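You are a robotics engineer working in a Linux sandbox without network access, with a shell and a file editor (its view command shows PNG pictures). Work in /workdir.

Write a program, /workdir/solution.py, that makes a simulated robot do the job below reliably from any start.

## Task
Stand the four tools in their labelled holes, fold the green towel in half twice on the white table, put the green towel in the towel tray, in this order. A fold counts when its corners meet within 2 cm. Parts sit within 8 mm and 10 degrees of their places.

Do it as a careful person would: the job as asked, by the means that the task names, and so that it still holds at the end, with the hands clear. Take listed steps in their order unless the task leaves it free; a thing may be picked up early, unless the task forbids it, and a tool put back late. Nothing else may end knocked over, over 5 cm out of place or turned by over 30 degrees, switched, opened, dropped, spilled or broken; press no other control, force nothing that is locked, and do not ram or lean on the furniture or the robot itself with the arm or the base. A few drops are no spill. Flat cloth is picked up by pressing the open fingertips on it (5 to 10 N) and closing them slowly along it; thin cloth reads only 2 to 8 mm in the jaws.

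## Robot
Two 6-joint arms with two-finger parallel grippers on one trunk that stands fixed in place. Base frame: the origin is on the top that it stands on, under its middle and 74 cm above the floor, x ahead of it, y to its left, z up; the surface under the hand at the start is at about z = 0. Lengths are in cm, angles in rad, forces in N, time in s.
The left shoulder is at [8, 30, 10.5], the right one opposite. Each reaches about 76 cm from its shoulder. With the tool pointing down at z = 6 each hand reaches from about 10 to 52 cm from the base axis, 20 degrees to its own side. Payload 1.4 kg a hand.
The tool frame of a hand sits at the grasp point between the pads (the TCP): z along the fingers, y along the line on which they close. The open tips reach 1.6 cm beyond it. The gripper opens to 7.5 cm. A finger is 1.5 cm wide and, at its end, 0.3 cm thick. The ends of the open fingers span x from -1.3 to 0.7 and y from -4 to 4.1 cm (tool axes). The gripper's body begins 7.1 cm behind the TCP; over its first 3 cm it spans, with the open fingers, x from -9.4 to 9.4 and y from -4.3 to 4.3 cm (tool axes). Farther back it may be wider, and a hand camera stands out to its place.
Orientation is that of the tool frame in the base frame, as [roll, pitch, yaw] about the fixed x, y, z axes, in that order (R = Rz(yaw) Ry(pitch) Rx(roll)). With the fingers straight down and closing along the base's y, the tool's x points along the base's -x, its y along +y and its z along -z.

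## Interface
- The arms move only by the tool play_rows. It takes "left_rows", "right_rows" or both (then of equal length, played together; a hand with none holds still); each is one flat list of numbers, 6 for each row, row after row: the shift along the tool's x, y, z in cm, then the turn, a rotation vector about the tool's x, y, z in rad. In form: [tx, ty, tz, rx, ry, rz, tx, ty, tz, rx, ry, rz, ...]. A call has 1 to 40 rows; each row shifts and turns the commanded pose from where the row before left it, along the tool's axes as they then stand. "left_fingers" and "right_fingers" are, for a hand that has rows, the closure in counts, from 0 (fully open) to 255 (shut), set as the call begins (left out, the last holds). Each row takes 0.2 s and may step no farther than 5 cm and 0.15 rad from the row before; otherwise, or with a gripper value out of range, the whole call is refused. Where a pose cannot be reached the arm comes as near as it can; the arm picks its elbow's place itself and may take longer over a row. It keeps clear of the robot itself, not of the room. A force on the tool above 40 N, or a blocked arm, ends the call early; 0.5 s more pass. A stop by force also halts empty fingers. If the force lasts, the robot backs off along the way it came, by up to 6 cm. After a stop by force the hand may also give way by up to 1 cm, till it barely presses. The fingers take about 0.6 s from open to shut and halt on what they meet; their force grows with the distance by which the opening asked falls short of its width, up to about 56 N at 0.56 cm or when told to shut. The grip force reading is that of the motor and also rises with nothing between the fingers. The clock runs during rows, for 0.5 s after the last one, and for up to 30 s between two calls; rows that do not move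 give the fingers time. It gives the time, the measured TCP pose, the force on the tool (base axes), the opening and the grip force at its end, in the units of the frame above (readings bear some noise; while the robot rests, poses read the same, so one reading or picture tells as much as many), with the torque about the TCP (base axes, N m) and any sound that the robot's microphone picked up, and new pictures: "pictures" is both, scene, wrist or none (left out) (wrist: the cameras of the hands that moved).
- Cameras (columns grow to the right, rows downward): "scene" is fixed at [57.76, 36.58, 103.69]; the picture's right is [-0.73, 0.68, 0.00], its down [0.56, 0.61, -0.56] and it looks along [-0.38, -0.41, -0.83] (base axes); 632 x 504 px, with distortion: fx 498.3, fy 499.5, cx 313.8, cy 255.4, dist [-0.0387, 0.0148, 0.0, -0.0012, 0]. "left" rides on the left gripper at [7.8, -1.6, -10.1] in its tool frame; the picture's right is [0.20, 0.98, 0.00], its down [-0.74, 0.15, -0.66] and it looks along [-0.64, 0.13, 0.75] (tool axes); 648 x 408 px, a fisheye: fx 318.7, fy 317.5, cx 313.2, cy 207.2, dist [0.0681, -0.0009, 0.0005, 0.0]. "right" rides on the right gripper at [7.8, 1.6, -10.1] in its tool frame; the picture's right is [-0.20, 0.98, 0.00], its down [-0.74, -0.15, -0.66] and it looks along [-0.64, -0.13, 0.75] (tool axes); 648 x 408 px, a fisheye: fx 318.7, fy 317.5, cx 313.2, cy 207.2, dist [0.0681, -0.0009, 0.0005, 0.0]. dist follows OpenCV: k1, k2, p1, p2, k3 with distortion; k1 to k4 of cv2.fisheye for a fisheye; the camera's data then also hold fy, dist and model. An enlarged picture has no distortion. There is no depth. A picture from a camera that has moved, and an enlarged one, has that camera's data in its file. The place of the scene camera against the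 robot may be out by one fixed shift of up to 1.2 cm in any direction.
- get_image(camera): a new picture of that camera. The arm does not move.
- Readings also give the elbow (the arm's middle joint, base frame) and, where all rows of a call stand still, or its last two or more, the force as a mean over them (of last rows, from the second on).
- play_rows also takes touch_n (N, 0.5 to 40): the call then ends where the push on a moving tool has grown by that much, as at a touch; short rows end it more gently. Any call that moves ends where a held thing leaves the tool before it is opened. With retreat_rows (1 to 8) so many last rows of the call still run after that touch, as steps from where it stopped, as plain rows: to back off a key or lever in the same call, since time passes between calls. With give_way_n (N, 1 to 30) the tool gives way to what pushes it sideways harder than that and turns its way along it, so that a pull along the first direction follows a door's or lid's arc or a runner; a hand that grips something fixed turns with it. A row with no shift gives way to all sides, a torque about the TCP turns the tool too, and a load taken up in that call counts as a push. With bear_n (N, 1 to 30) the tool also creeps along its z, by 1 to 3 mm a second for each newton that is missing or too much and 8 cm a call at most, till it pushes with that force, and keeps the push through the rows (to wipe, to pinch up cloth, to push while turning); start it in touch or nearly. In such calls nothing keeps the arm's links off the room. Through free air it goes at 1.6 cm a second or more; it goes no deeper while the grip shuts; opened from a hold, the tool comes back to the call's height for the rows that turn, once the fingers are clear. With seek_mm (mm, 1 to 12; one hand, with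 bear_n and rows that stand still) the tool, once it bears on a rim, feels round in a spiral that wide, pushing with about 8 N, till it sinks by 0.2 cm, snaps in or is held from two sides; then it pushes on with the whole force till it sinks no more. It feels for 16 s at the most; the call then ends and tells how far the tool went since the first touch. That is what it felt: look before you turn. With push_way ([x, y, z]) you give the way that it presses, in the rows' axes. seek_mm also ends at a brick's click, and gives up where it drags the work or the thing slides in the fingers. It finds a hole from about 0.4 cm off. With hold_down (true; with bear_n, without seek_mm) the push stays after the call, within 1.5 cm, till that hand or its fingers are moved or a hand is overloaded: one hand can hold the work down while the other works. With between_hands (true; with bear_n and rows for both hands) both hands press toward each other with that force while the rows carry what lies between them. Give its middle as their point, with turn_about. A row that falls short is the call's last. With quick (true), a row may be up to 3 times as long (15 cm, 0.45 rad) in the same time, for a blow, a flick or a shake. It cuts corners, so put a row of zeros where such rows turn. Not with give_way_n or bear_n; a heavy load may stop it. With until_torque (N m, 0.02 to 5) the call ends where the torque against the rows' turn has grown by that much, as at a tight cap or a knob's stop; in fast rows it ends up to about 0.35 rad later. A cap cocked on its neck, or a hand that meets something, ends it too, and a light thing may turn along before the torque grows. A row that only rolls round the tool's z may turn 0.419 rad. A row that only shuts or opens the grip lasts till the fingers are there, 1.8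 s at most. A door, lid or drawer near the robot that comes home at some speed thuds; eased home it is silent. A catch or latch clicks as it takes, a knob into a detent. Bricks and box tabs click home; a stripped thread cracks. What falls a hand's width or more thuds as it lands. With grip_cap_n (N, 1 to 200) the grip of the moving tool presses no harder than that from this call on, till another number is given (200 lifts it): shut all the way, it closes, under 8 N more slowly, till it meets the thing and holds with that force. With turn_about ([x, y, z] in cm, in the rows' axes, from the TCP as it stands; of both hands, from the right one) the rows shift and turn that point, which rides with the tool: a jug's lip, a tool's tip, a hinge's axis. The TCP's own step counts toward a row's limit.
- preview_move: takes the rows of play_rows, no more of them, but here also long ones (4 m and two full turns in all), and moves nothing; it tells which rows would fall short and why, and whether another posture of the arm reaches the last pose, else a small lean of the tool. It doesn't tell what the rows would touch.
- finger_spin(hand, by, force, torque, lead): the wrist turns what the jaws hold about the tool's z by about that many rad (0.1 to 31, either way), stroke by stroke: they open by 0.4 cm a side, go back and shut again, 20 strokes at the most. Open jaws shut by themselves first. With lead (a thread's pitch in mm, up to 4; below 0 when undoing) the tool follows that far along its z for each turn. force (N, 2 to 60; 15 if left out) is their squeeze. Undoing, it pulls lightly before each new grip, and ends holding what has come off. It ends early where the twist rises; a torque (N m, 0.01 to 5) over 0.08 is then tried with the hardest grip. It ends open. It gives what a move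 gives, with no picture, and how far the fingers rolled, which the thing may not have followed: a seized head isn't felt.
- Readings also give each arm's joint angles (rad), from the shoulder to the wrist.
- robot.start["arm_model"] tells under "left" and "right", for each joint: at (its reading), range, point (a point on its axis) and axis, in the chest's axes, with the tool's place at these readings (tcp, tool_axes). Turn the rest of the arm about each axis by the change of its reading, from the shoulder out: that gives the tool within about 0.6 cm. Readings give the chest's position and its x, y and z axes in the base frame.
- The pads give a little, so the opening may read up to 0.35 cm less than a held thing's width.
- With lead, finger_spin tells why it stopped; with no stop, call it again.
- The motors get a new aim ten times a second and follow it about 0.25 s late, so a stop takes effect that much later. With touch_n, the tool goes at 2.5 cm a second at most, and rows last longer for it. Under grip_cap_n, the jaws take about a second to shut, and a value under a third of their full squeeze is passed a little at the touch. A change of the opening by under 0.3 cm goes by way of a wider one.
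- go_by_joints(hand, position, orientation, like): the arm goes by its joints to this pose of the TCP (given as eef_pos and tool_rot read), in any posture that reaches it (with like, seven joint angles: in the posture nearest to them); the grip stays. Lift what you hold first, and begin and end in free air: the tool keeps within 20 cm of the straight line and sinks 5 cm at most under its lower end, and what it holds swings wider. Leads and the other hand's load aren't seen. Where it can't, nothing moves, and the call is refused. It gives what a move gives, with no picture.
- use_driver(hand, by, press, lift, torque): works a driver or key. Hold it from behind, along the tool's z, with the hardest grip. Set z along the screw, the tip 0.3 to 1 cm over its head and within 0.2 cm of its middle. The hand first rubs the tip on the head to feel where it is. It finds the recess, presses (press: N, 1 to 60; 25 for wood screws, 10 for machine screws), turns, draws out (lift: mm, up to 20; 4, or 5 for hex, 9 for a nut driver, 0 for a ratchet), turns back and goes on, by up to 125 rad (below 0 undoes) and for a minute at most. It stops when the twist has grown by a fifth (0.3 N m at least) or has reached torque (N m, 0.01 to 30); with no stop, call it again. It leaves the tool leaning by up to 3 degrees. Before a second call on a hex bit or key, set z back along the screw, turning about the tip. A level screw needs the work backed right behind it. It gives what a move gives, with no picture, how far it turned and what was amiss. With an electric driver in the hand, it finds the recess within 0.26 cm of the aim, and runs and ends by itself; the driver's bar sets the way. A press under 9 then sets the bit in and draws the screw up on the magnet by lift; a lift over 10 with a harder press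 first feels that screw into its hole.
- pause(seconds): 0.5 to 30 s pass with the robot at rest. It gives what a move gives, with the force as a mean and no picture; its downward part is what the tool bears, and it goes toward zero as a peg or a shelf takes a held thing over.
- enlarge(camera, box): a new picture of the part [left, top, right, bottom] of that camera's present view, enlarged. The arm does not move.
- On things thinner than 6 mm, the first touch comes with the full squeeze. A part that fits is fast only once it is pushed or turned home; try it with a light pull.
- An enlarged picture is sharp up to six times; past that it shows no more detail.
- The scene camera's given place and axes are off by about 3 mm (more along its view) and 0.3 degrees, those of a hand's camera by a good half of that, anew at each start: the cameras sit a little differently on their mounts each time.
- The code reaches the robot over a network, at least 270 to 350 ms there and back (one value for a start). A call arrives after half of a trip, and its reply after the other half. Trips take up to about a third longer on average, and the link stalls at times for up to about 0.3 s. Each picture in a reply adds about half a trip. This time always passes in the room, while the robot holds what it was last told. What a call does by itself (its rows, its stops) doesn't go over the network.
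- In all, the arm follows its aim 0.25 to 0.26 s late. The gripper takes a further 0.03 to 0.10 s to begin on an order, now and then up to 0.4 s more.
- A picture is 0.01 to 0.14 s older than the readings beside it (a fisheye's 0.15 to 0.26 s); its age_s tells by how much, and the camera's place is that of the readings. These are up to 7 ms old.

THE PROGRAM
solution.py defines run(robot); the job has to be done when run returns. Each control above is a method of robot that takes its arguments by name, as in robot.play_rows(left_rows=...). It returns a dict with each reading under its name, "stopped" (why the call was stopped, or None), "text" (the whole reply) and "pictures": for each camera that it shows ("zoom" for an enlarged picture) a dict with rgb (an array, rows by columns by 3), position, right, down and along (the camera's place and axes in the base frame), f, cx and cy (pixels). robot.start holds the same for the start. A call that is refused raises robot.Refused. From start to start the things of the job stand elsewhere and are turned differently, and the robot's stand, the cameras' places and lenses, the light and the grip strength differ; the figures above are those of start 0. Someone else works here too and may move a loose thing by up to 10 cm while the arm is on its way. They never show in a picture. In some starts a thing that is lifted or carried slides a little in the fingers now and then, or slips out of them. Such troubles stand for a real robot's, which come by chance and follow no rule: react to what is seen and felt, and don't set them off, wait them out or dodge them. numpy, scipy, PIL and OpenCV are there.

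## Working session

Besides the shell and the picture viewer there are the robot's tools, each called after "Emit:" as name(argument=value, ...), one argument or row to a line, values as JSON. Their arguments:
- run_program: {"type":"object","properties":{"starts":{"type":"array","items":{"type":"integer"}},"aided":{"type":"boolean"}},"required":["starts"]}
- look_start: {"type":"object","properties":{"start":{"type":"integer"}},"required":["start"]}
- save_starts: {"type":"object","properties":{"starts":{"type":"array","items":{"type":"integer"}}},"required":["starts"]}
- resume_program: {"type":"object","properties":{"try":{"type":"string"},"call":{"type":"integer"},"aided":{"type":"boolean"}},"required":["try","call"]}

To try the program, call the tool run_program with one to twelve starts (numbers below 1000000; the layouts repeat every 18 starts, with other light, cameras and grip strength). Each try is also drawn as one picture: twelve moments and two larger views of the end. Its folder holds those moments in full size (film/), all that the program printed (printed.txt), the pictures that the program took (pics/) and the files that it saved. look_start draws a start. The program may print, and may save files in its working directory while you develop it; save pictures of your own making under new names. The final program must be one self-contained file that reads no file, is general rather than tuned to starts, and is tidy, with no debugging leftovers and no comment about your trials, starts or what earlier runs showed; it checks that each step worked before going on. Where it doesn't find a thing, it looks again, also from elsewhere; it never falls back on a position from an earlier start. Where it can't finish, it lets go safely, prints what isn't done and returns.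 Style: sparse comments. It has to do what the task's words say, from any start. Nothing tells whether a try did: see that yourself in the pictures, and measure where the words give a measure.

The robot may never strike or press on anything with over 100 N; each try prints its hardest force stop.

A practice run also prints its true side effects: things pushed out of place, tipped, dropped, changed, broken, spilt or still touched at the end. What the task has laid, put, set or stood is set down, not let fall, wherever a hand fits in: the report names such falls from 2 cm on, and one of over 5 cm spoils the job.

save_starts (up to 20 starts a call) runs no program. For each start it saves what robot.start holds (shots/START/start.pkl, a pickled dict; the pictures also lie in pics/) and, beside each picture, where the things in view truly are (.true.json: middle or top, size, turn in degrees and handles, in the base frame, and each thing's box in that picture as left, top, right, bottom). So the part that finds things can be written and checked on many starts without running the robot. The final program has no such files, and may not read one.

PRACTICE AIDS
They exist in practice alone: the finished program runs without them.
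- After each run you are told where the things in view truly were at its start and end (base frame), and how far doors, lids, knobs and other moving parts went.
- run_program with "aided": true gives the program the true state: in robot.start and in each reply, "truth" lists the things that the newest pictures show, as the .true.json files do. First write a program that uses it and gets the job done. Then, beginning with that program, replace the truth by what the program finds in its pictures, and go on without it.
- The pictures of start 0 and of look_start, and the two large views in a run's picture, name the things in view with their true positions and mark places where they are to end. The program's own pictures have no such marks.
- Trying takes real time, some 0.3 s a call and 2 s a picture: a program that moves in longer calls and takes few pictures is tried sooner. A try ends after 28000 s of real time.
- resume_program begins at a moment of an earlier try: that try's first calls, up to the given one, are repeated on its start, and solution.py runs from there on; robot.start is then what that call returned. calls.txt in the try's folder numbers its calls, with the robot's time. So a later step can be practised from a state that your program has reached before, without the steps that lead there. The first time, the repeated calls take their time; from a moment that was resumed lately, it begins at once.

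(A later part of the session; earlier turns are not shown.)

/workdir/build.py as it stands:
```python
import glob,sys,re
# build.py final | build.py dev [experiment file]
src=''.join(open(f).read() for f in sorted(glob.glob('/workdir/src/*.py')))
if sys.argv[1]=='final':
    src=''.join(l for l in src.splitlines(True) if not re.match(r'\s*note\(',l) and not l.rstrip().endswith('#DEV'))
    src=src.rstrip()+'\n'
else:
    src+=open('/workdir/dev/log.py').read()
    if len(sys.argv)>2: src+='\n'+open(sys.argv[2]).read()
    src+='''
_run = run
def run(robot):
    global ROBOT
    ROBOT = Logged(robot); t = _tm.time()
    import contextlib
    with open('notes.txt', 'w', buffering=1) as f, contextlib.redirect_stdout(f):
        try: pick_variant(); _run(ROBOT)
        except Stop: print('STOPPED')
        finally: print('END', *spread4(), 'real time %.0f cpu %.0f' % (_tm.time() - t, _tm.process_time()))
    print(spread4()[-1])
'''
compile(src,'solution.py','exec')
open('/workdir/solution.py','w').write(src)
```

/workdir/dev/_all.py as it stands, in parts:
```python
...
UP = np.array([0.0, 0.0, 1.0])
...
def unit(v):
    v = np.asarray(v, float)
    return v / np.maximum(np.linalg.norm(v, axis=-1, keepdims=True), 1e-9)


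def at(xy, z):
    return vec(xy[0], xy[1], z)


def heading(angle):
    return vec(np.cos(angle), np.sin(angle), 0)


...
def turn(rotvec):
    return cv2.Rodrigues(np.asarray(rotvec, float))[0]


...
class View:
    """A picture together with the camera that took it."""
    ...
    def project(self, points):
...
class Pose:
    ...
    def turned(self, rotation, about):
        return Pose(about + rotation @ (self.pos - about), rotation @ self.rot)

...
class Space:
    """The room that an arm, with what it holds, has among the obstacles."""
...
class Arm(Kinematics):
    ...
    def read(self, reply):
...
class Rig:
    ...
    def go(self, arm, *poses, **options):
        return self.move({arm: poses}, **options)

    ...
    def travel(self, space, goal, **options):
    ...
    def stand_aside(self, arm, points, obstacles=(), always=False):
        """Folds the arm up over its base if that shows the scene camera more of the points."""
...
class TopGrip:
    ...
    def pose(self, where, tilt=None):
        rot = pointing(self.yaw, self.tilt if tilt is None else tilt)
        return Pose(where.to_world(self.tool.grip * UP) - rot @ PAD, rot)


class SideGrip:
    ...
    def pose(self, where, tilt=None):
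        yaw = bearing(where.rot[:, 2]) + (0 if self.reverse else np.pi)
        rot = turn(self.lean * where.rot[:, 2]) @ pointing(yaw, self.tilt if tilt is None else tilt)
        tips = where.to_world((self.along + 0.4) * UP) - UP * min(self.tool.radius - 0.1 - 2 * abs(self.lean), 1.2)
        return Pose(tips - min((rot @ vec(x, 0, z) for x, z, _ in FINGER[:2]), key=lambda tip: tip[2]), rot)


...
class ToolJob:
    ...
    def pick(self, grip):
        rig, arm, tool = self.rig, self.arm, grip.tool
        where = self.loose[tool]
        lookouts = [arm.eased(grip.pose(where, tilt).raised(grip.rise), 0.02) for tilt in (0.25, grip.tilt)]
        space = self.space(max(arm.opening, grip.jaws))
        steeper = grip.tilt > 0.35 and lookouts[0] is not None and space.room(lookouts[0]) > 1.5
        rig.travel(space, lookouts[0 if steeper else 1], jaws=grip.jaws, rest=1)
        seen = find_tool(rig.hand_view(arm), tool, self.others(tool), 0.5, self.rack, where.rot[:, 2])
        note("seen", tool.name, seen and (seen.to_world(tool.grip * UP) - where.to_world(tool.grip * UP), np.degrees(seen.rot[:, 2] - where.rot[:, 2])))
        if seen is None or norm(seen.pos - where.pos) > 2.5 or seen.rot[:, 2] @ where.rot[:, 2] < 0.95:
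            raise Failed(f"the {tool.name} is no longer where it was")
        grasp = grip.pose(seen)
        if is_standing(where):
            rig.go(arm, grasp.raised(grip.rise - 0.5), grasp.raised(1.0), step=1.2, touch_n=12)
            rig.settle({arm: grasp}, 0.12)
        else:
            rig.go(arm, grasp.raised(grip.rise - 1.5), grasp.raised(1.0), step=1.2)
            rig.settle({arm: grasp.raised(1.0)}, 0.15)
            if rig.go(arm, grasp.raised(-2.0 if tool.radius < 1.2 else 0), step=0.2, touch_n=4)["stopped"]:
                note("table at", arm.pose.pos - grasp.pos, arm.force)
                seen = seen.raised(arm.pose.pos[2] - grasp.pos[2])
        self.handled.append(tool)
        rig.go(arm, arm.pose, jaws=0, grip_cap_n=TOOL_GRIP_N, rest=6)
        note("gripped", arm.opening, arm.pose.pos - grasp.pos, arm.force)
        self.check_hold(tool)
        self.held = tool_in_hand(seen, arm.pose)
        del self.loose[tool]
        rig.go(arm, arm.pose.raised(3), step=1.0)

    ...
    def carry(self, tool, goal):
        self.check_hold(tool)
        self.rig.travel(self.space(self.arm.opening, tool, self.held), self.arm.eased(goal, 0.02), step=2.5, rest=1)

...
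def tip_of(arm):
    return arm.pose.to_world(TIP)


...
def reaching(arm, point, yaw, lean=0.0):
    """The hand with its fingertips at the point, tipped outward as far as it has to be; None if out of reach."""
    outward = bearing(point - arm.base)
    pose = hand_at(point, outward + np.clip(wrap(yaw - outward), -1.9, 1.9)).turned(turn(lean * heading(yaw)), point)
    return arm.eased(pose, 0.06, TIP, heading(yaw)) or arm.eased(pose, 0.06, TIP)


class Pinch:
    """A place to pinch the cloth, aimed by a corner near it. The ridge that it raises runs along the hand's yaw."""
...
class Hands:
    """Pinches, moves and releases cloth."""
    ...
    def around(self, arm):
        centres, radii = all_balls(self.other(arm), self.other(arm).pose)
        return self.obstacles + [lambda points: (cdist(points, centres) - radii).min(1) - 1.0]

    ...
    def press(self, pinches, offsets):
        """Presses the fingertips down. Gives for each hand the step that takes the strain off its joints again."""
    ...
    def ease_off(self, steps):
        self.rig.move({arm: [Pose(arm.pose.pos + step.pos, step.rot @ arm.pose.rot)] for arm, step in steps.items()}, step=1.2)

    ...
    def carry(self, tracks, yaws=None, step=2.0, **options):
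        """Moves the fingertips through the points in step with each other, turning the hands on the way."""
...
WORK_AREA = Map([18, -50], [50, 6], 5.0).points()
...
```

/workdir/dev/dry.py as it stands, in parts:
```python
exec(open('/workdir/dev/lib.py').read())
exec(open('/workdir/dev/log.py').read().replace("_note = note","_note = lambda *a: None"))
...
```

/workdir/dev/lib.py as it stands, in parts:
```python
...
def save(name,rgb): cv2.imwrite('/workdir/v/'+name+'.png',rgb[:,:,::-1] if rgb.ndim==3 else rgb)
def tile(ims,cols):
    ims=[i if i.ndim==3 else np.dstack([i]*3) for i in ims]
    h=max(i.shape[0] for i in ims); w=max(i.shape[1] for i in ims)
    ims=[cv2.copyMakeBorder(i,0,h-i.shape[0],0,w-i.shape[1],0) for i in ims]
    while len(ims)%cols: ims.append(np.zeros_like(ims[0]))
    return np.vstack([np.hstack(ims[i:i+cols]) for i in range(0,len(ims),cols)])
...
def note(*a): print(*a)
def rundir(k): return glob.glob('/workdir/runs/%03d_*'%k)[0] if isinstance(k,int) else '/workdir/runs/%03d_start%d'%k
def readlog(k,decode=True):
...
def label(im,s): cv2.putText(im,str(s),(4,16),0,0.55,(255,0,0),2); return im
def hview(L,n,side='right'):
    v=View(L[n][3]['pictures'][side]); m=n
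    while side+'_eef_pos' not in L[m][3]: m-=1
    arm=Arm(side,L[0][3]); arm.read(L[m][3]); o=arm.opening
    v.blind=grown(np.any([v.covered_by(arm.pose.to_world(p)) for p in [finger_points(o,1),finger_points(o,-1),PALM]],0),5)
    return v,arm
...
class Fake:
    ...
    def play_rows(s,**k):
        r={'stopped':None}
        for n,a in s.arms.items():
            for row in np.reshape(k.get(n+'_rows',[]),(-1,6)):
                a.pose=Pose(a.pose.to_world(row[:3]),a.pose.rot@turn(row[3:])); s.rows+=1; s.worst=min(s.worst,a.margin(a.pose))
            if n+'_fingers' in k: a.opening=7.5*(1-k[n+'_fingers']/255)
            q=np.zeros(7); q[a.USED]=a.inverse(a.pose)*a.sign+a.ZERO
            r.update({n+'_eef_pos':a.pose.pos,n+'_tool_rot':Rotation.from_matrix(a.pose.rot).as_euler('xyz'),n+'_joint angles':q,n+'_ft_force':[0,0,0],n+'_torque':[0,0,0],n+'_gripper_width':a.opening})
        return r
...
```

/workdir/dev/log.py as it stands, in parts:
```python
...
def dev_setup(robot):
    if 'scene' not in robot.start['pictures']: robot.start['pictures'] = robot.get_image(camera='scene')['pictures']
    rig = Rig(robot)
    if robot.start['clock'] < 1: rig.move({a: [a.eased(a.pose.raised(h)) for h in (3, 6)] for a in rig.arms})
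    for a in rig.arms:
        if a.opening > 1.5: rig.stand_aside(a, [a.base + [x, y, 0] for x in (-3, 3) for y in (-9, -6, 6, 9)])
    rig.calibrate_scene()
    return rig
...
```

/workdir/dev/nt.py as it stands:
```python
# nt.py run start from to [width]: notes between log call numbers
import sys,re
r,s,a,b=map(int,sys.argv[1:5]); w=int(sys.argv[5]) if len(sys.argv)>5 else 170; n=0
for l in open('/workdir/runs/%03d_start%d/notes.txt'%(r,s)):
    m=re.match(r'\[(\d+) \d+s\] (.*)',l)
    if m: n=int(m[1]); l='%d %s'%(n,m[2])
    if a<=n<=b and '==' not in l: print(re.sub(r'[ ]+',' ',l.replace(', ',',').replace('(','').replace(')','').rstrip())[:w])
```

View /workdir/v/m.png

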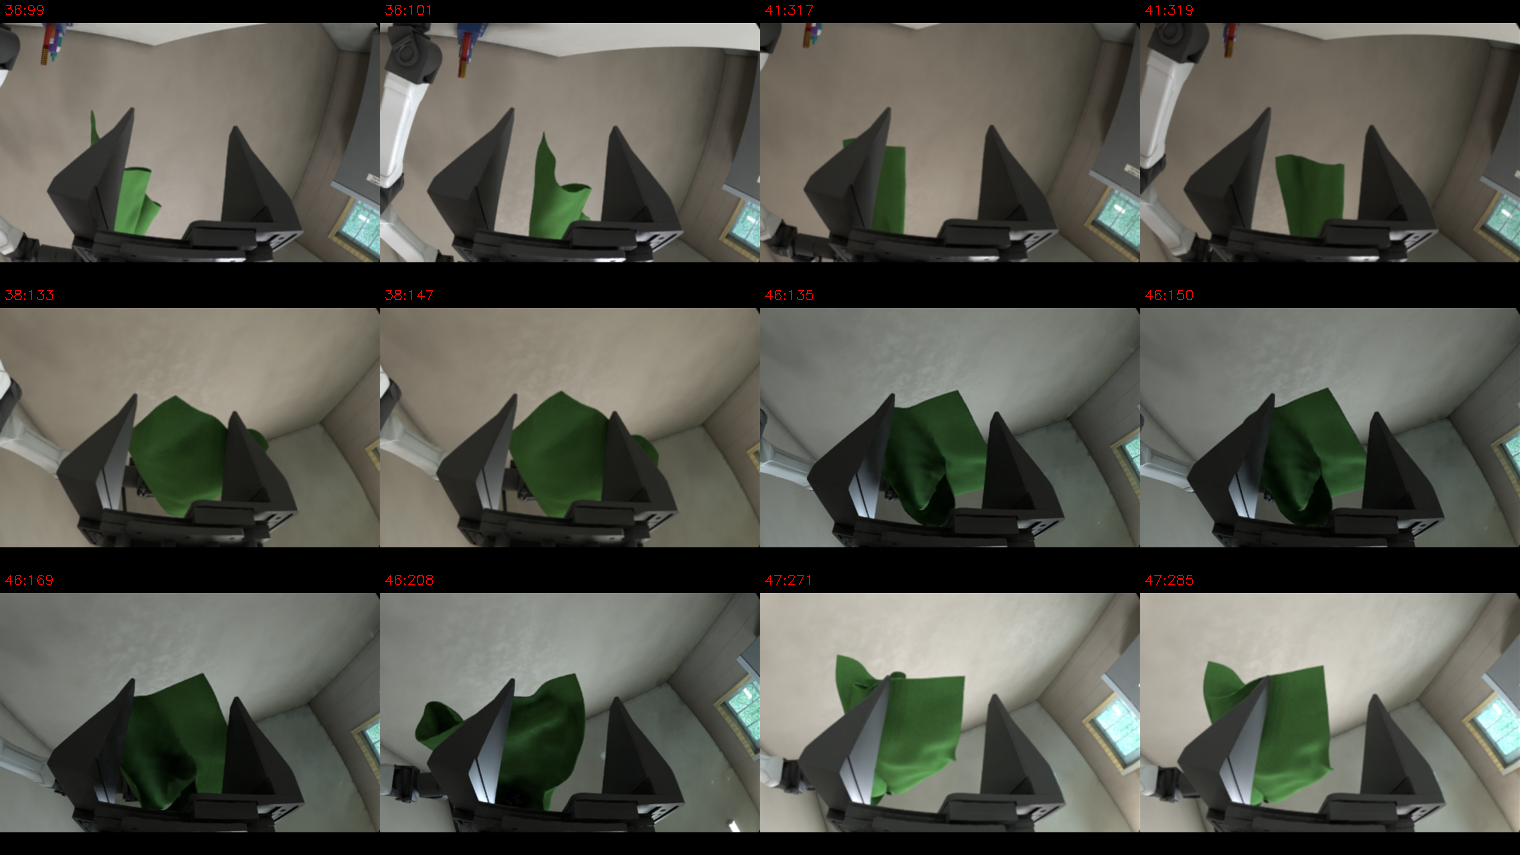

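```bash
cd /workdir && cat > dev/pn.py <<'E'
# every pinch of a run: state just before closing and the result
exec(open('/workdir/dev/lib.py').read())
import re
run=int(sys.argv[1]); rows=[]
for d in sorted(glob.glob('/workdir/runs/%03d_*'%run)):
    s=int(d.split('start')[1]); L=readlog((run,s),False); A={n:Arm(n,L[0][3]) for n in ('left','right')}
    downs={int(m[1]):m[2] for m in re.finditer(r'\[(\d+) \d+s\] down (.*)',open(d+'/notes.txt').read())}
    for i,(n,name,kw,r) in enumerate(L):
        if kw.get('grip_cap_n')==7 and 'bear_n' in kw:
            dn={e[0]:e for e in eval(re.sub(r'(?<=[\d.]) +(?=[-\d])',',',downs[max(k for k in downs if k<n)]))}
            for k,a in A.items():
                if k+'_rows' in kw:
                    ridge=unit(at(-a.pose.rot[:,0],0)); tq=a.torque-np.cross(tip_of(a)-a.pose.pos,a.force)/100
                    rows.append((round(a.opening,1),s,n,k[0],tip_of(a)[:2].round().astype(int).tolist(),'tilt%5.2f'%(a.pose.rot[:,2]@ridge),'F%4.1f'%a.force[2],'sh%5.1f'%(200*(tq@ridge)/(a.opening*max(a.force[2],4))),'lean%5.2f'%dn[k][3],'err',np.round(dn[k][1],1).tolist(),'F2 %4.1f'%r[k+'_ft_force'][2],'dz%4.1f'%(r[k+'_eef_pos'][2]-a.pose.pos[2]),r[k+'_gripper_width'],L[i+1][3][k+'_gripper_width'],'MISS' if L[i+1][3][k+'_gripper_width']<0.08 else ''))
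        for a in A.values(): a.read(r)
lo,hi=map(float,sys.argv[2:4])
for r in rows:
    if lo<=r[0]<=hi and (len(sys.argv)<5 or r[-1]): print(*r)
E
python3 dev/pn.py 57 2 3;  python3 dev/pn.py 57 3 8 miss
```

```text
Traceback (most recent call last):
  File "/workdir/dev/pn.py", line 2, in <module>
    exec(open('/workdir/dev/lib.py').read())
    ~~~~^^^^^^^^^^^^^^^^^^^^^^^^^^^^^^^^^^^^
  File "<string>", line 3, in <module>
  File "/workdir/dev/_all.py", line 6, in <module>
    from scipy import ndimage
  File "/workdir/dev/nt.py", line 3, in <module>
    r,s,a,b=map(int,sys.argv[1:5]); w=int(sys.argv[5]) if len(sys.argv)>5 else 170; n=0
    ^^^^^^^
ValueError: not enough values to unpack (expected 4, got 3)
Traceback (most recent call last):
  File "/workdir/dev/pn.py", line 2, in <module>
    exec(open('/workdir/dev/lib.py').read())
    ~~~~^^^^^^^^^^^^^^^^^^^^^^^^^^^^^^^^^^^^
  File "<string>", line 3, in <module>
  File "/workdir/dev/_all.py", line 6, in <module>
    from scipy import ndimage
  File "/workdir/dev/nt.py", line 3, in <module>
    r,s,a,b=map(int,sys.argv[1:5]); w=int(sys.argv[5]) if len(sys.argv)>5 else 170; n=0
    ^^^^^^^
ValueError: invalid literal for int() with base 10: 'miss'
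```

```bash
cd /workdir && mv dev/nt.py dev/notes.py; rm -rf dev/__pycache__; (python3 dev/pn.py 57 2 3;  python3 dev/pn.py 57 3 8 miss) 2>&1 | tail -70 | tr -d '[],'
```

```text
2.6 37 184 l 45 -4 tilt 0.32 F10.4 sh -0.8 lean-0.03 err -0.1 0.0 F2  9.8 dz 0.0 1.11 0.21 
2.5 37 184 r 46 -39 tilt-0.02 F 9.1 sh -0.3 lean 0.02 err -0.0 -0.0 F2  9.8 dz-0.0 1.63 0.17 
2.6 37 218 r 39 3 tilt 0.07 F 7.7 sh -0.1 lean-0.07 err 0.1 0.1 F2  8.8 dz 0.0 1.81 0.26 
2.6 37 257 l 32 2 tilt-0.02 F 9.8 sh -0.0 lean-0.08 err 2.5 -0.0 F2  8.6 dz 0.0 1.14 0.6 
2.6 38 273 l 44 -4 tilt 0.38 F 6.6 sh  0.2 lean-0.04 err 0.0 -0.2 F2 10.8 dz 0.0 1.45 0.2 
2.5 38 273 r 41 -39 tilt-0.02 F 8.3 sh  0.4 lean 0.04 err -0.2 0.3 F2  8.8 dz-0.0 0.01 0.01 MISS
2.6 38 303 l 44 -5 tilt 0.41 F 7.7 sh -0.5 lean-0.04 err -0.2 -0.4 F2 10.1 dz 0.0 0.89 0.89 
2.5 38 303 r 41 -39 tilt-0.01 F 9.4 sh  0.3 lean 0.04 err 0.1 0.1 F2  8.7 dz 0.0 0.09 0.09 
2.5 38 338 l 44 -5 tilt 0.41 F 7.4 sh  0.8 lean-0.06 err -0.1 0.1 F2 10.5 dz 0.0 0.2 0.2 
2.6 38 338 r 41 -39 tilt-0.01 F 9.4 sh  0.0 lean 0.07 err -0.0 -0.0 F2 10.0 dz 0.1 0.0 0.0 MISS
2.5 38 397 l 39 -4 tilt 0.15 F 7.9 sh -0.1 lean-0.04 err 0.2 -0.3 F2  9.2 dz 0.1 1.22 0.2 
2.6 38 397 r 40 -38 tilt-0.02 F 9.4 sh  0.4 lean 0.07 err 0.2 0.3 F2  8.8 dz 0.0 0.27 0.27 
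2.6 38 432 r 41 -2 tilt 0.00 F 8.1 sh -0.3 lean-0.07 err -0.4 0.1 F2  9.2 dz 0.0 1.59 0.51 
2.6 39 206 l 45 -1 tilt 0.25 F 9.6 sh  0.2 lean-0.05 err -0.0 0.1 F2  9.9 dz-0.0 1.54 0.69 
2.6 39 206 r 45 -37 tilt-0.01 F10.8 sh -0.2 lean 0.04 err 0.0 -0.0 F2 10.1 dz-0.0 1.81 0.14 
2.5 39 247 l 45 -2 tilt 0.29 F 6.8 sh  0.2 lean-0.05 err 0.2 0.2 F2 10.3 dz 0.0 1.51 0.0 MISS
2.5 39 247 r 45 -37 tilt-0.00 F 7.6 sh -0.2 lean 0.04 err -0.2 0.0 F2  8.3 dz 0.0 0.26 0.26 
2.5 39 280 l 45 -2 tilt 0.32 F 7.9 sh  0.2 lean-0.06 err -0.0 -0.1 F2  8.7 dz 0.0 0.24 0.24 
2.6 39 280 r 45 -37 tilt-0.01 F 9.1 sh -0.0 lean 0.03 err -0.2 0.1 F2  9.6 dz 0.1 0.25 0.25 
2.6 39 306 l 46 -3 tilt 0.39 F 8.5 sh -1.2 lean-0.04 err 0.1 0.2 F2 10.8 dz 0.0 0.24 0.17 
2.6 39 306 r 47 -37 tilt-0.02 F 9.2 sh  0.7 lean 0.01 err 0.1 0.1 F2  9.4 dz 0.0 0.54 0.54 
2.6 39 339 r 39 1 tilt 0.03 F 9.3 sh -0.1 lean-0.05 err 0.1 0.2 F2  6.9 dz-0.0 1.5 0.77 
2.5 39 378 l 27 -1 tilt-0.01 F 9.0 sh -0.3 lean-0.07 err -0.0 -0.3 F2  9.0 dz 0.0 0.45 0.15 
2.6 41 162 l 35 -2 tilt 0.00 F 7.0 sh -0.1 lean-0.04 err 0.0 0.0 F2  8.9 dz 0.0 1.9 0.15 
2.6 41 162 r 43 -37 tilt-0.01 F 8.6 sh  0.2 lean 0.04 err -0.2 0.3 F2  8.9 dz-0.0 1.54 0.01 MISS
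2.6 41 185 l 35 -2 tilt-0.00 F 9.5 sh -0.3 lean-0.05 err -0.2 0.2 F2  8.6 dz 0.1 0.95 0.22 
2.6 41 185 r 44 -36 tilt-0.01 F 9.5 sh  0.2 lean 0.04 err -0.1 0.2 F2  9.9 dz-0.0 1.51 0.66 
2.6 41 217 r 39 1 tilt 0.02 F 8.0 sh -0.4 lean-0.04 err -0.2 0.2 F2 10.3 dz 0.0 1.55 0.49 
2.6 42 219 l 41 -2 tilt 0.14 F 9.5 sh -0.1 lean-0.09 err 0.1 0.1 F2  7.5 dz 0.0 1.14 0.23 
2.6 42 219 r 44 -38 tilt-0.02 F 9.5 sh  0.1 lean-0.01 err 0.0 0.1 F2  9.3 dz 0.0 1.57 0.03 MISS
2.6 42 251 l 43 -2 tilt 0.20 F 6.5 sh  0.2 lean-0.07 err -0.1 0.1 F2  7.5 dz 0.0 0.25 0.25 
2.5 42 251 r 44 -38 tilt-0.01 F 7.0 sh  0.1 lean-0.01 err 0.0 0.0 F2  8.0 dz 0.0 0.22 0.18 
2.6 42 287 r 37 3 tilt 0.05 F 9.4 sh  0.2 lean-0.05 err 0.1 0.1 F2  8.6 dz-0.1 1.55 0.5 
2.6 42 321 l 34 0 tilt-0.00 F 8.9 sh  0.4 lean-0.10 err -0.7 -0.3 F2 10.0 dz-0.0 1.4 0.47 
2.6 43 299 l 41 -1 tilt 0.14 F10.8 sh -0.4 lean 0.00 err 0.0 -0.1 F2  9.4 dz-0.0 0.0 0.0 MISS
2.5 43 299 r 43 -37 tilt-0.01 F 9.0 sh -0.0 lean 0.10 err 0.2 -0.1 F2 10.3 dz 0.0 1.45 0.61 
2.5 43 327 l 42 -2 tilt 0.18 F 8.6 sh -0.9 lean-0.04 err 0.1 -0.2 F2  9.1 dz 0.0 0.84 0.19 
2.6 43 327 r 44 -37 tilt-0.02 F 9.7 sh -0.7 lean 0.10 err 0.0 0.0 F2 10.2 dz 0.0 1.56 0.18 
2.6 43 363 r 37 0 tilt-0.01 F 7.9 sh -0.0 lean-0.03 err -0.1 -0.1 F2  9.6 dz 0.0 0.0 0.0 MISS
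2.6 43 378 r 37 0 tilt-0.01 F 7.1 sh  0.1 lean 0.00 err -0.3 -0.2 F2  8.8 dz-0.0 0.03 0.03 MISS
2.6 43 395 r 37 1 tilt-0.00 F 7.1 sh -0.1 lean-0.04 err -0.1 -0.0 F2  9.4 dz-0.0 0.0 0.0 MISS
2.6 43 412 r 37 1 tilt-0.01 F 7.8 sh -0.1 lean-0.04 err -0.0 0.1 F2  9.4 dz 0.0 0.7 0.01 MISS
2.6 44 179 l 34 -1 tilt-0.00 F 7.9 sh -0.1 lean-0.04 err -0.0 -0.0 F2  9.0 dz 0.0 1.57 0.78 
2.6 44 179 r 41 -36 tilt-0.00 F 7.8 sh -0.1 lean-0.01 err -0.0 -0.1 F2  8.3 dz-0.0 1.87 0.42 
2.6 44 217 r 39 1 tilt-0.01 F 6.2 sh -0.0 lean-0.03 err -0.1 0.1 F2  7.3 dz-0.0 1.54 0.77 
2.6 44 327 l 42 -3 tilt 0.21 F 9.6 sh  0.4 lean-0.04 err -0.0 -0.1 F2  9.6 dz-0.0 1.58 0.76 
2.6 44 327 r 44 -39 tilt-0.00 F10.3 sh  0.0 lean 0.00 err -0.2 -0.1 F2  9.8 dz 0.0 1.86 0.18 
2.6 44 368 r 41 1 tilt 0.11 F 6.4 sh  0.2 lean-0.03 err -0.3 -0.0 F2  8.0 dz-0.1 1.7 0.93 
2.6 45 242 l 42 -2 tilt 0.18 F 9.9 sh  0.0 lean-0.05 err 0.2 -0.0 F2  8.5 dz 0.0 1.32 0.19 
2.5 45 242 r 43 -37 tilt-0.01 F 8.2 sh  0.6 lean 0.10 err 0.2 0.2 F2 10.2 dz 0.0 1.44 0.73 
2.6 45 277 r 40 -1 tilt-0.01 F 9.6 sh -0.3 lean-0.02 err -0.1 -0.1 F2  9.4 dz 0.0 0.0 0.0 MISS
2.6 45 293 r 40 -1 tilt-0.02 F 8.8 sh -0.4 lean-0.07 err -0.2 0.1 F2  9.2 dz 0.0 0.52 0.51 
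3.4 40 125 r 44 -22 tilt-0.11 F 9.4 sh -0.4 lean-0.04 err 0.1 0.3 F2  8.9 dz-0.0 0.0 0.0 MISS
3.4 42 138 r 40 -27 tilt-0.24 F 9.0 sh -0.4 lean-0.04 err 0.5 0.4 F2  8.2 dz-0.0 0.0 0.0 MISS
3.4 46 246 l 40 -9 tilt 0.38 F 5.0 sh  0.0 lean 0.00 err 0.4 -0.1 F2  9.5 dz-0.1 0.0 0.0 MISS
4.5 47 336 r 37 -11 tilt-0.00 F 8.8 sh -0.3 lean 0.02 err 0.3 0.1 F2  9.8 dz 0.0 2.19 0.01 MISS
```

```bash
cd /workdir && cat > dev/tp.py <<'E'
# tp.py cols RUN_START n[l|r] ... : crops round the fingertips of the last hand picture up to call n
exec(open('/workdir/dev/lib.py').read())
cols=int(sys.argv[1]); ims=[]; W,H=130,95; Z=1.25
for a in sys.argv[2:]:
    if a=='wide': W,H,Z=200,146,0.8; continue
    if '_' in a: run,s=map(int,a.split('_')); L=readlog((run,s),False); continue
    side={'l':'left','r':'right'}[a[-1]]; n=int(a[:-1])
    while side not in L[n][3]['pictures']: n-=1
    p=dict(L[n][3]['pictures'][side]); p['rgb']=cv2.imdecode(p['rgb'],1); v=View(p); m=n
    while side+'_eef_pos' not in L[m][3]: m-=1
    arm=Arm(side,L[0][3]); arm.read(L[m][3]); c=v.project(tip_of(arm))
    im=cv2.getRectSubPix(v.rgb,(2*W,2*H),(float(c[0]),float(c[1])-10)); im=np.clip(255*(im/np.percentile(im,97)*0.9)**0.7,0,255).astype(np.uint8)
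    ims.append(label(cv2.resize(im,(325,237),interpolation=cv2.INTER_CUBIC),'%d:%d%s'%(s,n,a[-1])))
save('m',tile(ims,cols))
E
python3 dev/tp.py 5 57_38 273r 303r 338r 397r 402r 57_39 206l 247l 280l 306l 311l 57_43 299l 363r 378r 395r 412r 57_45 277r 293r 297r 57_40 125r 57_42 138r
```

```text
(no output)
```

View /workdir/v/m.png

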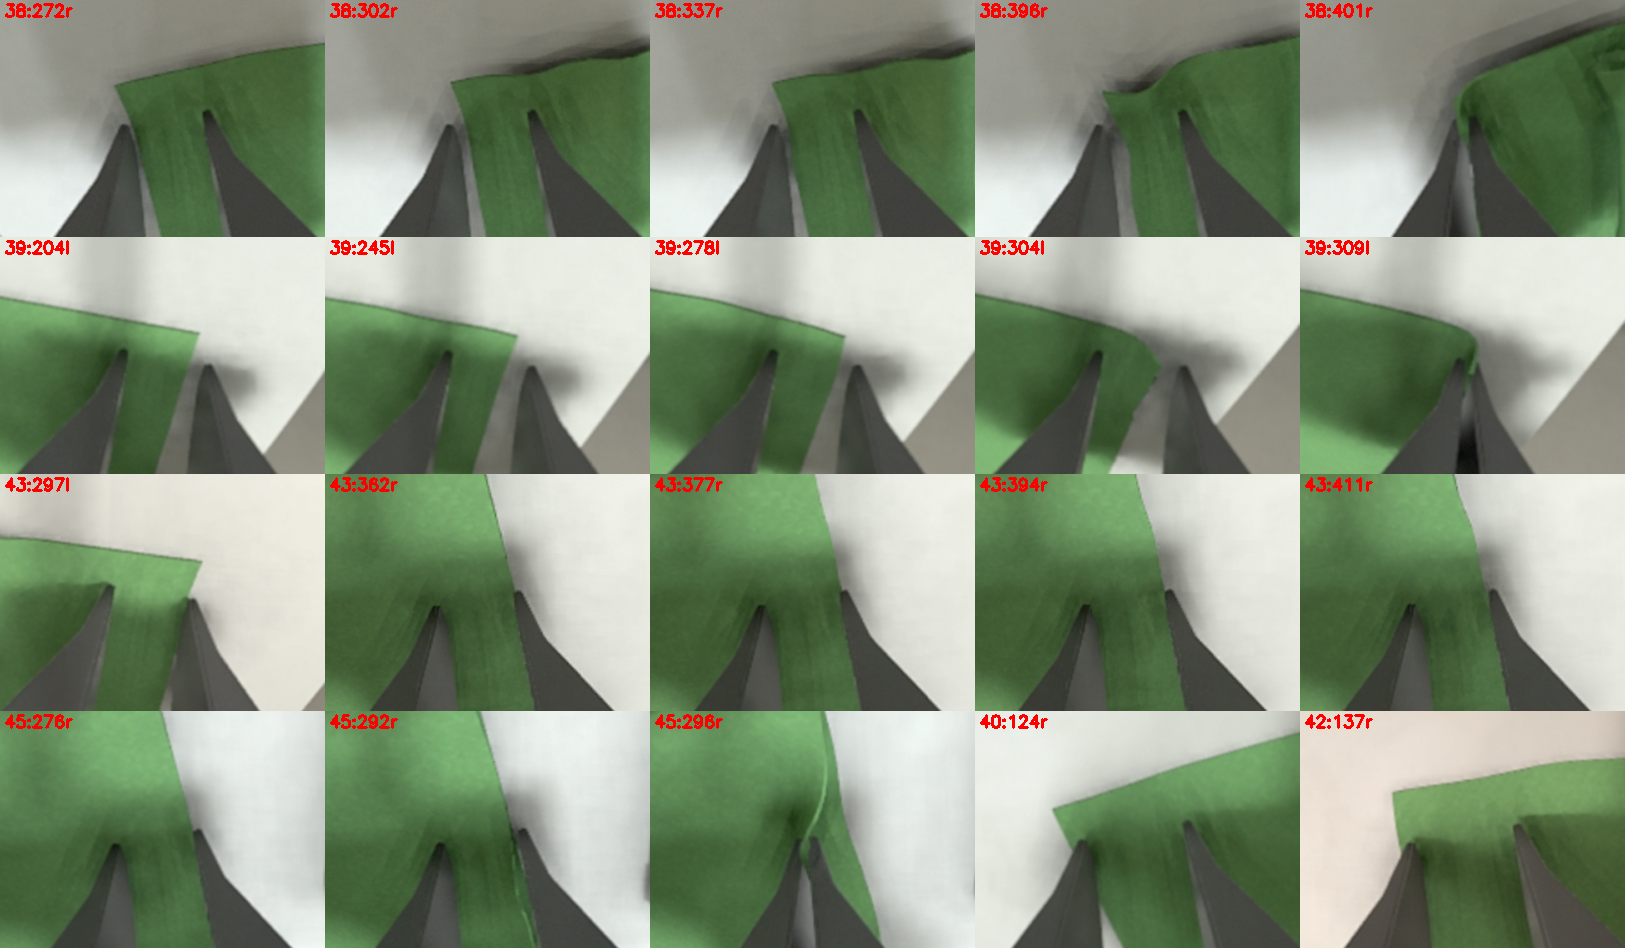

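```bash
cd /workdir && python3 - <<'E'
exec(open('/workdir/dev/lib.py').read())
for s,a,b,side in ((43,351,413,'right'),(39,167,207,'left'),(42,275,288,'right'),(44,351,369,'right')):
    L=readlog((57,s),False); A=Arm(side,L[0][3]); out=[]
    for n,name,kw,r in L[1:b]:
        A.read(r)
        if n>=a and 'bear_n' in kw:
            ridge=unit(at(-A.pose.rot[:,0],0)); tq=A.torque-np.cross(tip_of(A)-A.pose.pos,A.force)/100
            y=A.pose.rot[:,1]
            out.append('%s%d:%.0f/%.0f/%.1f'%('\n ' if len(kw[side+'_rows'])>60 else '',n,1000*y[2],100*tq@ridge,A.force@unit(at(y,0))))
    print(s,' '.join(out))
print(L[n-1][3]['text'][:900] if 'force' in L[n-1][3]['text'] else L[n][3]['text'][:900])
E
```

```text
43 
 358:2/-10/2.0 359:-20/9/-1.6 360:-13/-7/1.5 361:-14/-0/-0.4 363:-14/0/0.4 
 376:0/1/0.3 378:-2/6/-0.2 
 392:2/-14/1.5 393:-23/-0/-0.8 395:-23/4/-0.0 
 409:2/-9/0.1 410:-18/-1/-1.0 412:-25/6/-0.6
39 
 176:-12/-8/0.3 177:-39/-6/-2.5 178:-67/22/-3.0 179:-60/6/1.6 
 185:-55/2/-0.3 186:-55/2/-0.4 187:-55/6/-1.5 188:-23/-19/2.7 189:-35/-8/-1.6 190:-52/-0/-3.8 191:-52/1/-1.1 
 199:-60/4/1.4 200:-59/4/2.5 201:-59/4/2.6 202:-59/3/2.3 203:-59/2/2.4 206:-59/-12/2.7
42 
 282:-6/-16/0.8 283:-34/-7/-1.2 284:-57/12/-2.8 285:-50/2/2.2 287:-50/-8/0.4
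44 
 357:-2/-14/1.3 358:-22/5/-2.2 359:-17/-10/2.6 360:-17/1/-0.8 
 366:-31/1/-0.1 368:-29/-17/1.3
clock: 764.6
left_eef_pos: [21.22, 29.91, 18.17]
left_tool_rot: [3.133, 0.34, 3.131]
left_ft_force: [1.0, -0.6, -0.5]
left_mean force: [0.51, -0.05, 0.43]
left_torque: [0.01, -0.02, 0.02]
left_gripper_width: 2.96
left_finger_force: 0.1
left_joint angles: [0.014, -0.562, 0.0, 1.99, 1.374, 1.581, 0.003]
left_elbow: [-5.97, 30.51, 32.59]
right_eef_pos: [40.97, 1.31, 1.99]
right_tool_rot: [-3.112, 0.103, 3.1]
right_ft_force: [0.5, 1.0, 8.0]
right_mean force: [0.72, 1.22, 8.62]
right_torque: [-0.15, 0.08, 0.0]
right_gripper_width: 1.7
right_finger_force: 6.4
right_joint angles: [0.7, 0.956, 0.0, 0.827, 1.302, 1.663, 0.74]
right_elbow: [24.1, -14.77, 25.72]
right joints allow a turn about the tool's z of: [1.222, -2.793]
chest position: [0.0, -0.0, 10.51]
chest axes: [[1.0, 0.0, 0.0001], [0.0, 1.0, 0.0], [-0.0001, 0.0, 1.0]]
```

```bash
cd /workdir && python3 dev/tp.py 5 57_37 218r 222r 57_38 432r 436r 57_42 291r 57_39 339r 343r 57_41 217r 221r 57_42 287r 57_44 217r 221r 368r 372r; for s in 37 38 39 41 42 43 44 45; do grep -E "\] (strip\?|bit |over \[|pack\?)" runs/057_start$s/notes.txt | sed "s/^\[\([0-9]*\) [0-9]*s\]/$s:\1/; s/[(),]//g; s/  */ /g" | cut -c1-125 | awk '!($2=="strip?" && p=="strip?") && !($2=="strip?" && p=="pack?") && !($2=="bit" && p=="pack?"){print} {p=$2}'; done
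```

```text
37:208 strip? [15.36 40.27 0. ] 0.976 [-0.8 0.7 1.4] [-1.3 -0.6 0.8] [-1.6 39.5 0. ] 'max 39.5 39.5'
37:221 bit [[39.0 2.8 1.1]] [[47.7 -34.0 0.1] [47.3 -32.7 1.1] [45.2 2.1 3.2] [45.8 4.6 0.1]]
37:223 over [ 39.32 -34.18 0. ] [[47.7 -34.0 0.1] [47.3 -32.6 1.3] [47.4 -31.6 4.7] [42.3 -26.8 1.7]]
37:231 pack? [16.34 21.15 0. ] 0.93 rel [[1.9 -1.3 -0.3] [1.6 -0.1 0.5] [0.6 -3.4 -0.3] [-4.2 4.9 0.1]] max 9.6 9.6
38:421 strip? [15.42 40.2 0. ] 0.973 [-1. -0.1 0.1] [-0.6 -0.2 0.2] [ 1.8 39. -0.1] 'max 39.2 39.2'
38:435 bit [[40.9 -2.8 1.3]] [[46.9 -39.9 0.2] [45.8 -39.9 0.3] [47.5 -0.7 1.1] [48.5 -0.8 1.0]]
38:437 over [ 39.66 -38.79 0. ] [[46.8 -39.9 0.2] [45.8 -40.0 0.3] [45.7 -38.0 2.8] [46.2 -37.4 1.8]]
39:330 strip? [14.78 39.63 0. ] 0.997 [0.1 0.1 1.2] [-0.1 -0.4 0.7] [-1.8 39.7 0. ] 'max 39.7 39.7'
39:342 bit [[39.2 1.8 1.3]] [[48.7 -36.7 0.1] [48.8 -35.9 1.1] [47.6 2.6 0.7] [47.7 2.6 0.1]]
39:344 over [ 40.54 -36.1 0. ] [[48.7 -36.7 0.1] [48.8 -35.9 1.1] [48.4 -34.0 2.4] [51.5 -20.9 -0.1]]
39:352 pack? [17.71 22.36 0. ] 0.806 rel [[-0.8 -4.1 -0.1] [-0.6 -3.4 0.2] [-0.6 -3.1 0.4] [2.1 10.6 -0.4]] max 15.0 15.0
41:209 strip? [15.59 40.23 0. ] 0.969 [-2. -0.8 0.2] [-1.9 0.6 1. ] [ -1.2 -39.5 0. ] 'max 39.5 39.5'
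41:220 bit [[39.1 1.2 0.9]] [[48.5 2.9 0.1] [43.9 -0.9 3.7] [44.6 -35.8 1.0] [46.4 -36.4 0.1]]
41:222 over [ 37.89 -34.7 0. ] [[50.4 -21.5 0.2] [39.5 -30.3 0.3] [44.6 -35.8 1.0] [46.4 -36.4 0.1]]
41:230 pack? [18.79 21.33 0. ] 0.816 rel [[5.1 7.9 -0.2] [-6.8 1.4 -0.1] [0.0 -4.5 0.5] [1.6 -5.0 -0.3]] max 13.6 13.6
42:275 strip? [15.21 40.68 0. ] 0.965 [-1.3 -1.1 0.4] [0.2 0.1 0.2] [ 3.4 -39.4 0. ] 'max 39.5 39.5'
42:290 bit [[37.3 3.2 1.4]] [[44.6 4.0 2.4] [43.3 3.3 2.1] [48.3 -34.4 0.3] [48.1 -34.6 0.2]]
42:292 over [ 40.84 -35.2 0. ] [[48.6 -30.6 4.8] [47.2 -31.5 4.1] [48.3 -34.4 0.3] [48.1 -34.6 0.2]]
42:300 pack? [16.04 20.95 0. ] 0.923 rel [[0.7 0.1 0.5] [-0.7 -0.4 0.6] [0.1 0.1 -0.6] [-0.1 0.0 -0.7]] max 1.5 1.5
43:351 strip? [15.5 39.97 0. ] 0.981 [-1.5 -1. 0.1] [-0.6 1. 1.1] [ 3. -39.6 -0.1] 'max 39.7 39.7'
44:203 strip? [15.13 40.36 0. ] 0.915 [0.7 0.2 1.1] [0.7 0. 0.7] [ 1.1 -38.7 0. ] 'max 38.9 38.9'
44:220 bit [[38.7 1.0 1.8]] [[41.9 0.8 0.1] [42.1 -0.1 3.2] [43.5 -38.1 0.7] [43.0 -38.2 0.1]]
44:222 over [ 39.06 -38.09 0. ] [[39.6 -9.2 0.1] [42.2 -33.5 6.1] [43.5 -38.1 0.7] [43.0 -38.2 0.1]]
44:230 pack? [15.65 24.77 0. ] 0.848 rel [[-1.3 18.6 0.3] [0.5 -6.4 0.4] [0.7 -6.0 -0.0] [0.2 -6.1 -0.6]] max 25.1 25.1
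44:371 bit [[41.0 1.3 1.1]] [[49.0 1.2 0.1] [46.9 0.1 3.0] [45.3 -37.9 0.6] [46.8 -38.3 0.1]]
44:373 over [ 39.69 -38.1 0. ] [[53.6 -23.1 -3.4] [45.1 -34.9 4.3] [45.3 -37.9 0.6] [46.8 -38.3 0.1]]
44:381 pack? [21.35 23.81 0. ] 0.805 rel [[5.7 8.9 -3.6] [-2.4 -3.3 1.4] [-2.4 -2.6 1.4] [-0.9 -3.0 0.9]] max 14.6 15.5
45:266 strip? [15.12 40.76 0. ] 0.961 [-1.5 0.3 0.3] [-1. -0.4 1.4] [-2.3 39.3 -0.1] 'max 39.4 39.4'
45:296 bit [[39.8 -0.8 0.6]] [[50.2 -37.7 0.2] [48.8 -37.4 0.5] [46.8 1.4 2.2] [48.1 1.8 0.1]]
45:298 over [ 41.36 -37.24 0. ] [[50.2 -37.7 0.2] [48.8 -37.4 0.5] [48.1 -35.6 5.3] [53.5 -22.7 -0.7]]
45:306 pack? [18.36 23.55 0. ] 0.781 rel [[-0.2 -3.2 0.3] [-1.6 -3.0 0.4] [-1.5 -4.3 0.4] [3.2 10.4 -1.0]] max 15.4 15.5
```

View /workdir/v/m.png

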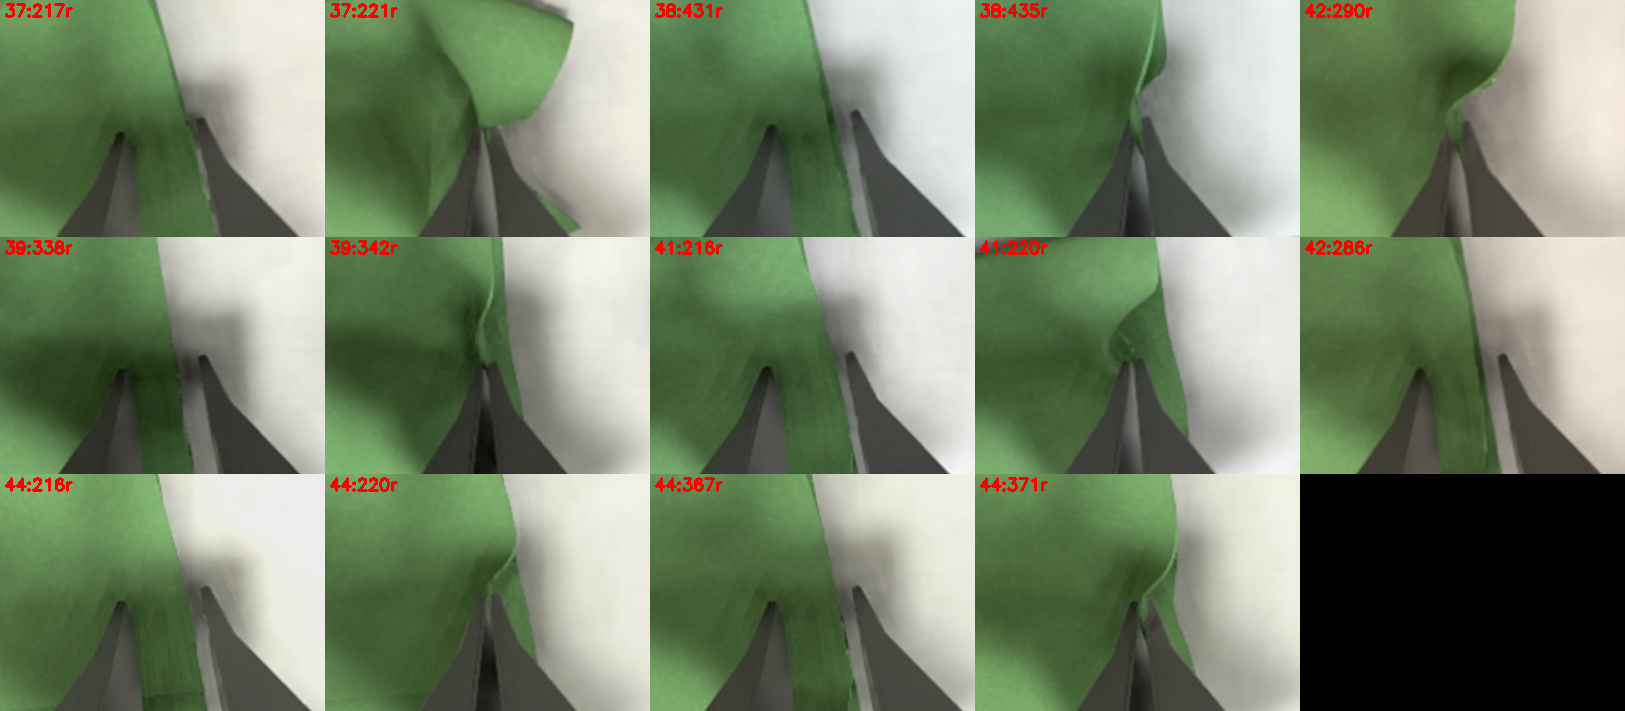

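```bash
cd /workdir
cat > dev/e30.py <<'E'
def run(robot):
    rig = dev_setup(robot); H = Hands(rig); out = []
    for arm, yaw, p, w, F in ((rig.right, 0.0, (40, -2), 4.0, 8), (rig.right, 0.0, (40, -2), 4.0, 16), (rig.right, 1.6, (43, -16), 4.0, 8), (rig.left, -1.52, (42, -3), 4.0, 8), (rig.left, -1.52, (42, -3), 7.4, 8)):
        if arm is rig.left: rig.stand_aside(rig.right, WORK_AREA, [], always=True)
        pin = Pinch(at(p, 0), yaw, w, None); H.yaws[arm] = yaw; H.leans[arm] = 0
        rig.travel(Space(arm, H.around(arm)), reaching(arm, at(p, 17), yaw), jaws=w); H.carry({arm: [at(p, 5)]})
        e = H.press({arm: pin}, {arm: 0.0}); ridge = heading(yaw); c = 0; rows = []
        for d in [0] + [0.04] * 3 + [-0.02] * 12 + [0.02] * 12:
            c += d
            rig.go(arm, arm.pose.turned(turn(d * ridge), tip_of(arm)), rest=2, bear_n=F)
            tq = 100 * arm.torque - np.cross(tip_of(arm) - arm.pose.pos, arm.force)
            rows.append([c, arm.pose.rot[2, 1], tq @ ridge, arm.force @ np.cross(UP, ridge), arm.force[2], tip_of(arm)[2], *arm.torque, *arm.force, *arm.joints])
        out.append(np.array(rows)); H.ease_off(e); H.carry({arm: [at(p, 17)]})
    np.save('sweeps.npy', np.array(out))
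E
python3 build.py dev dev/e30.py
```

```text
(no output)
```

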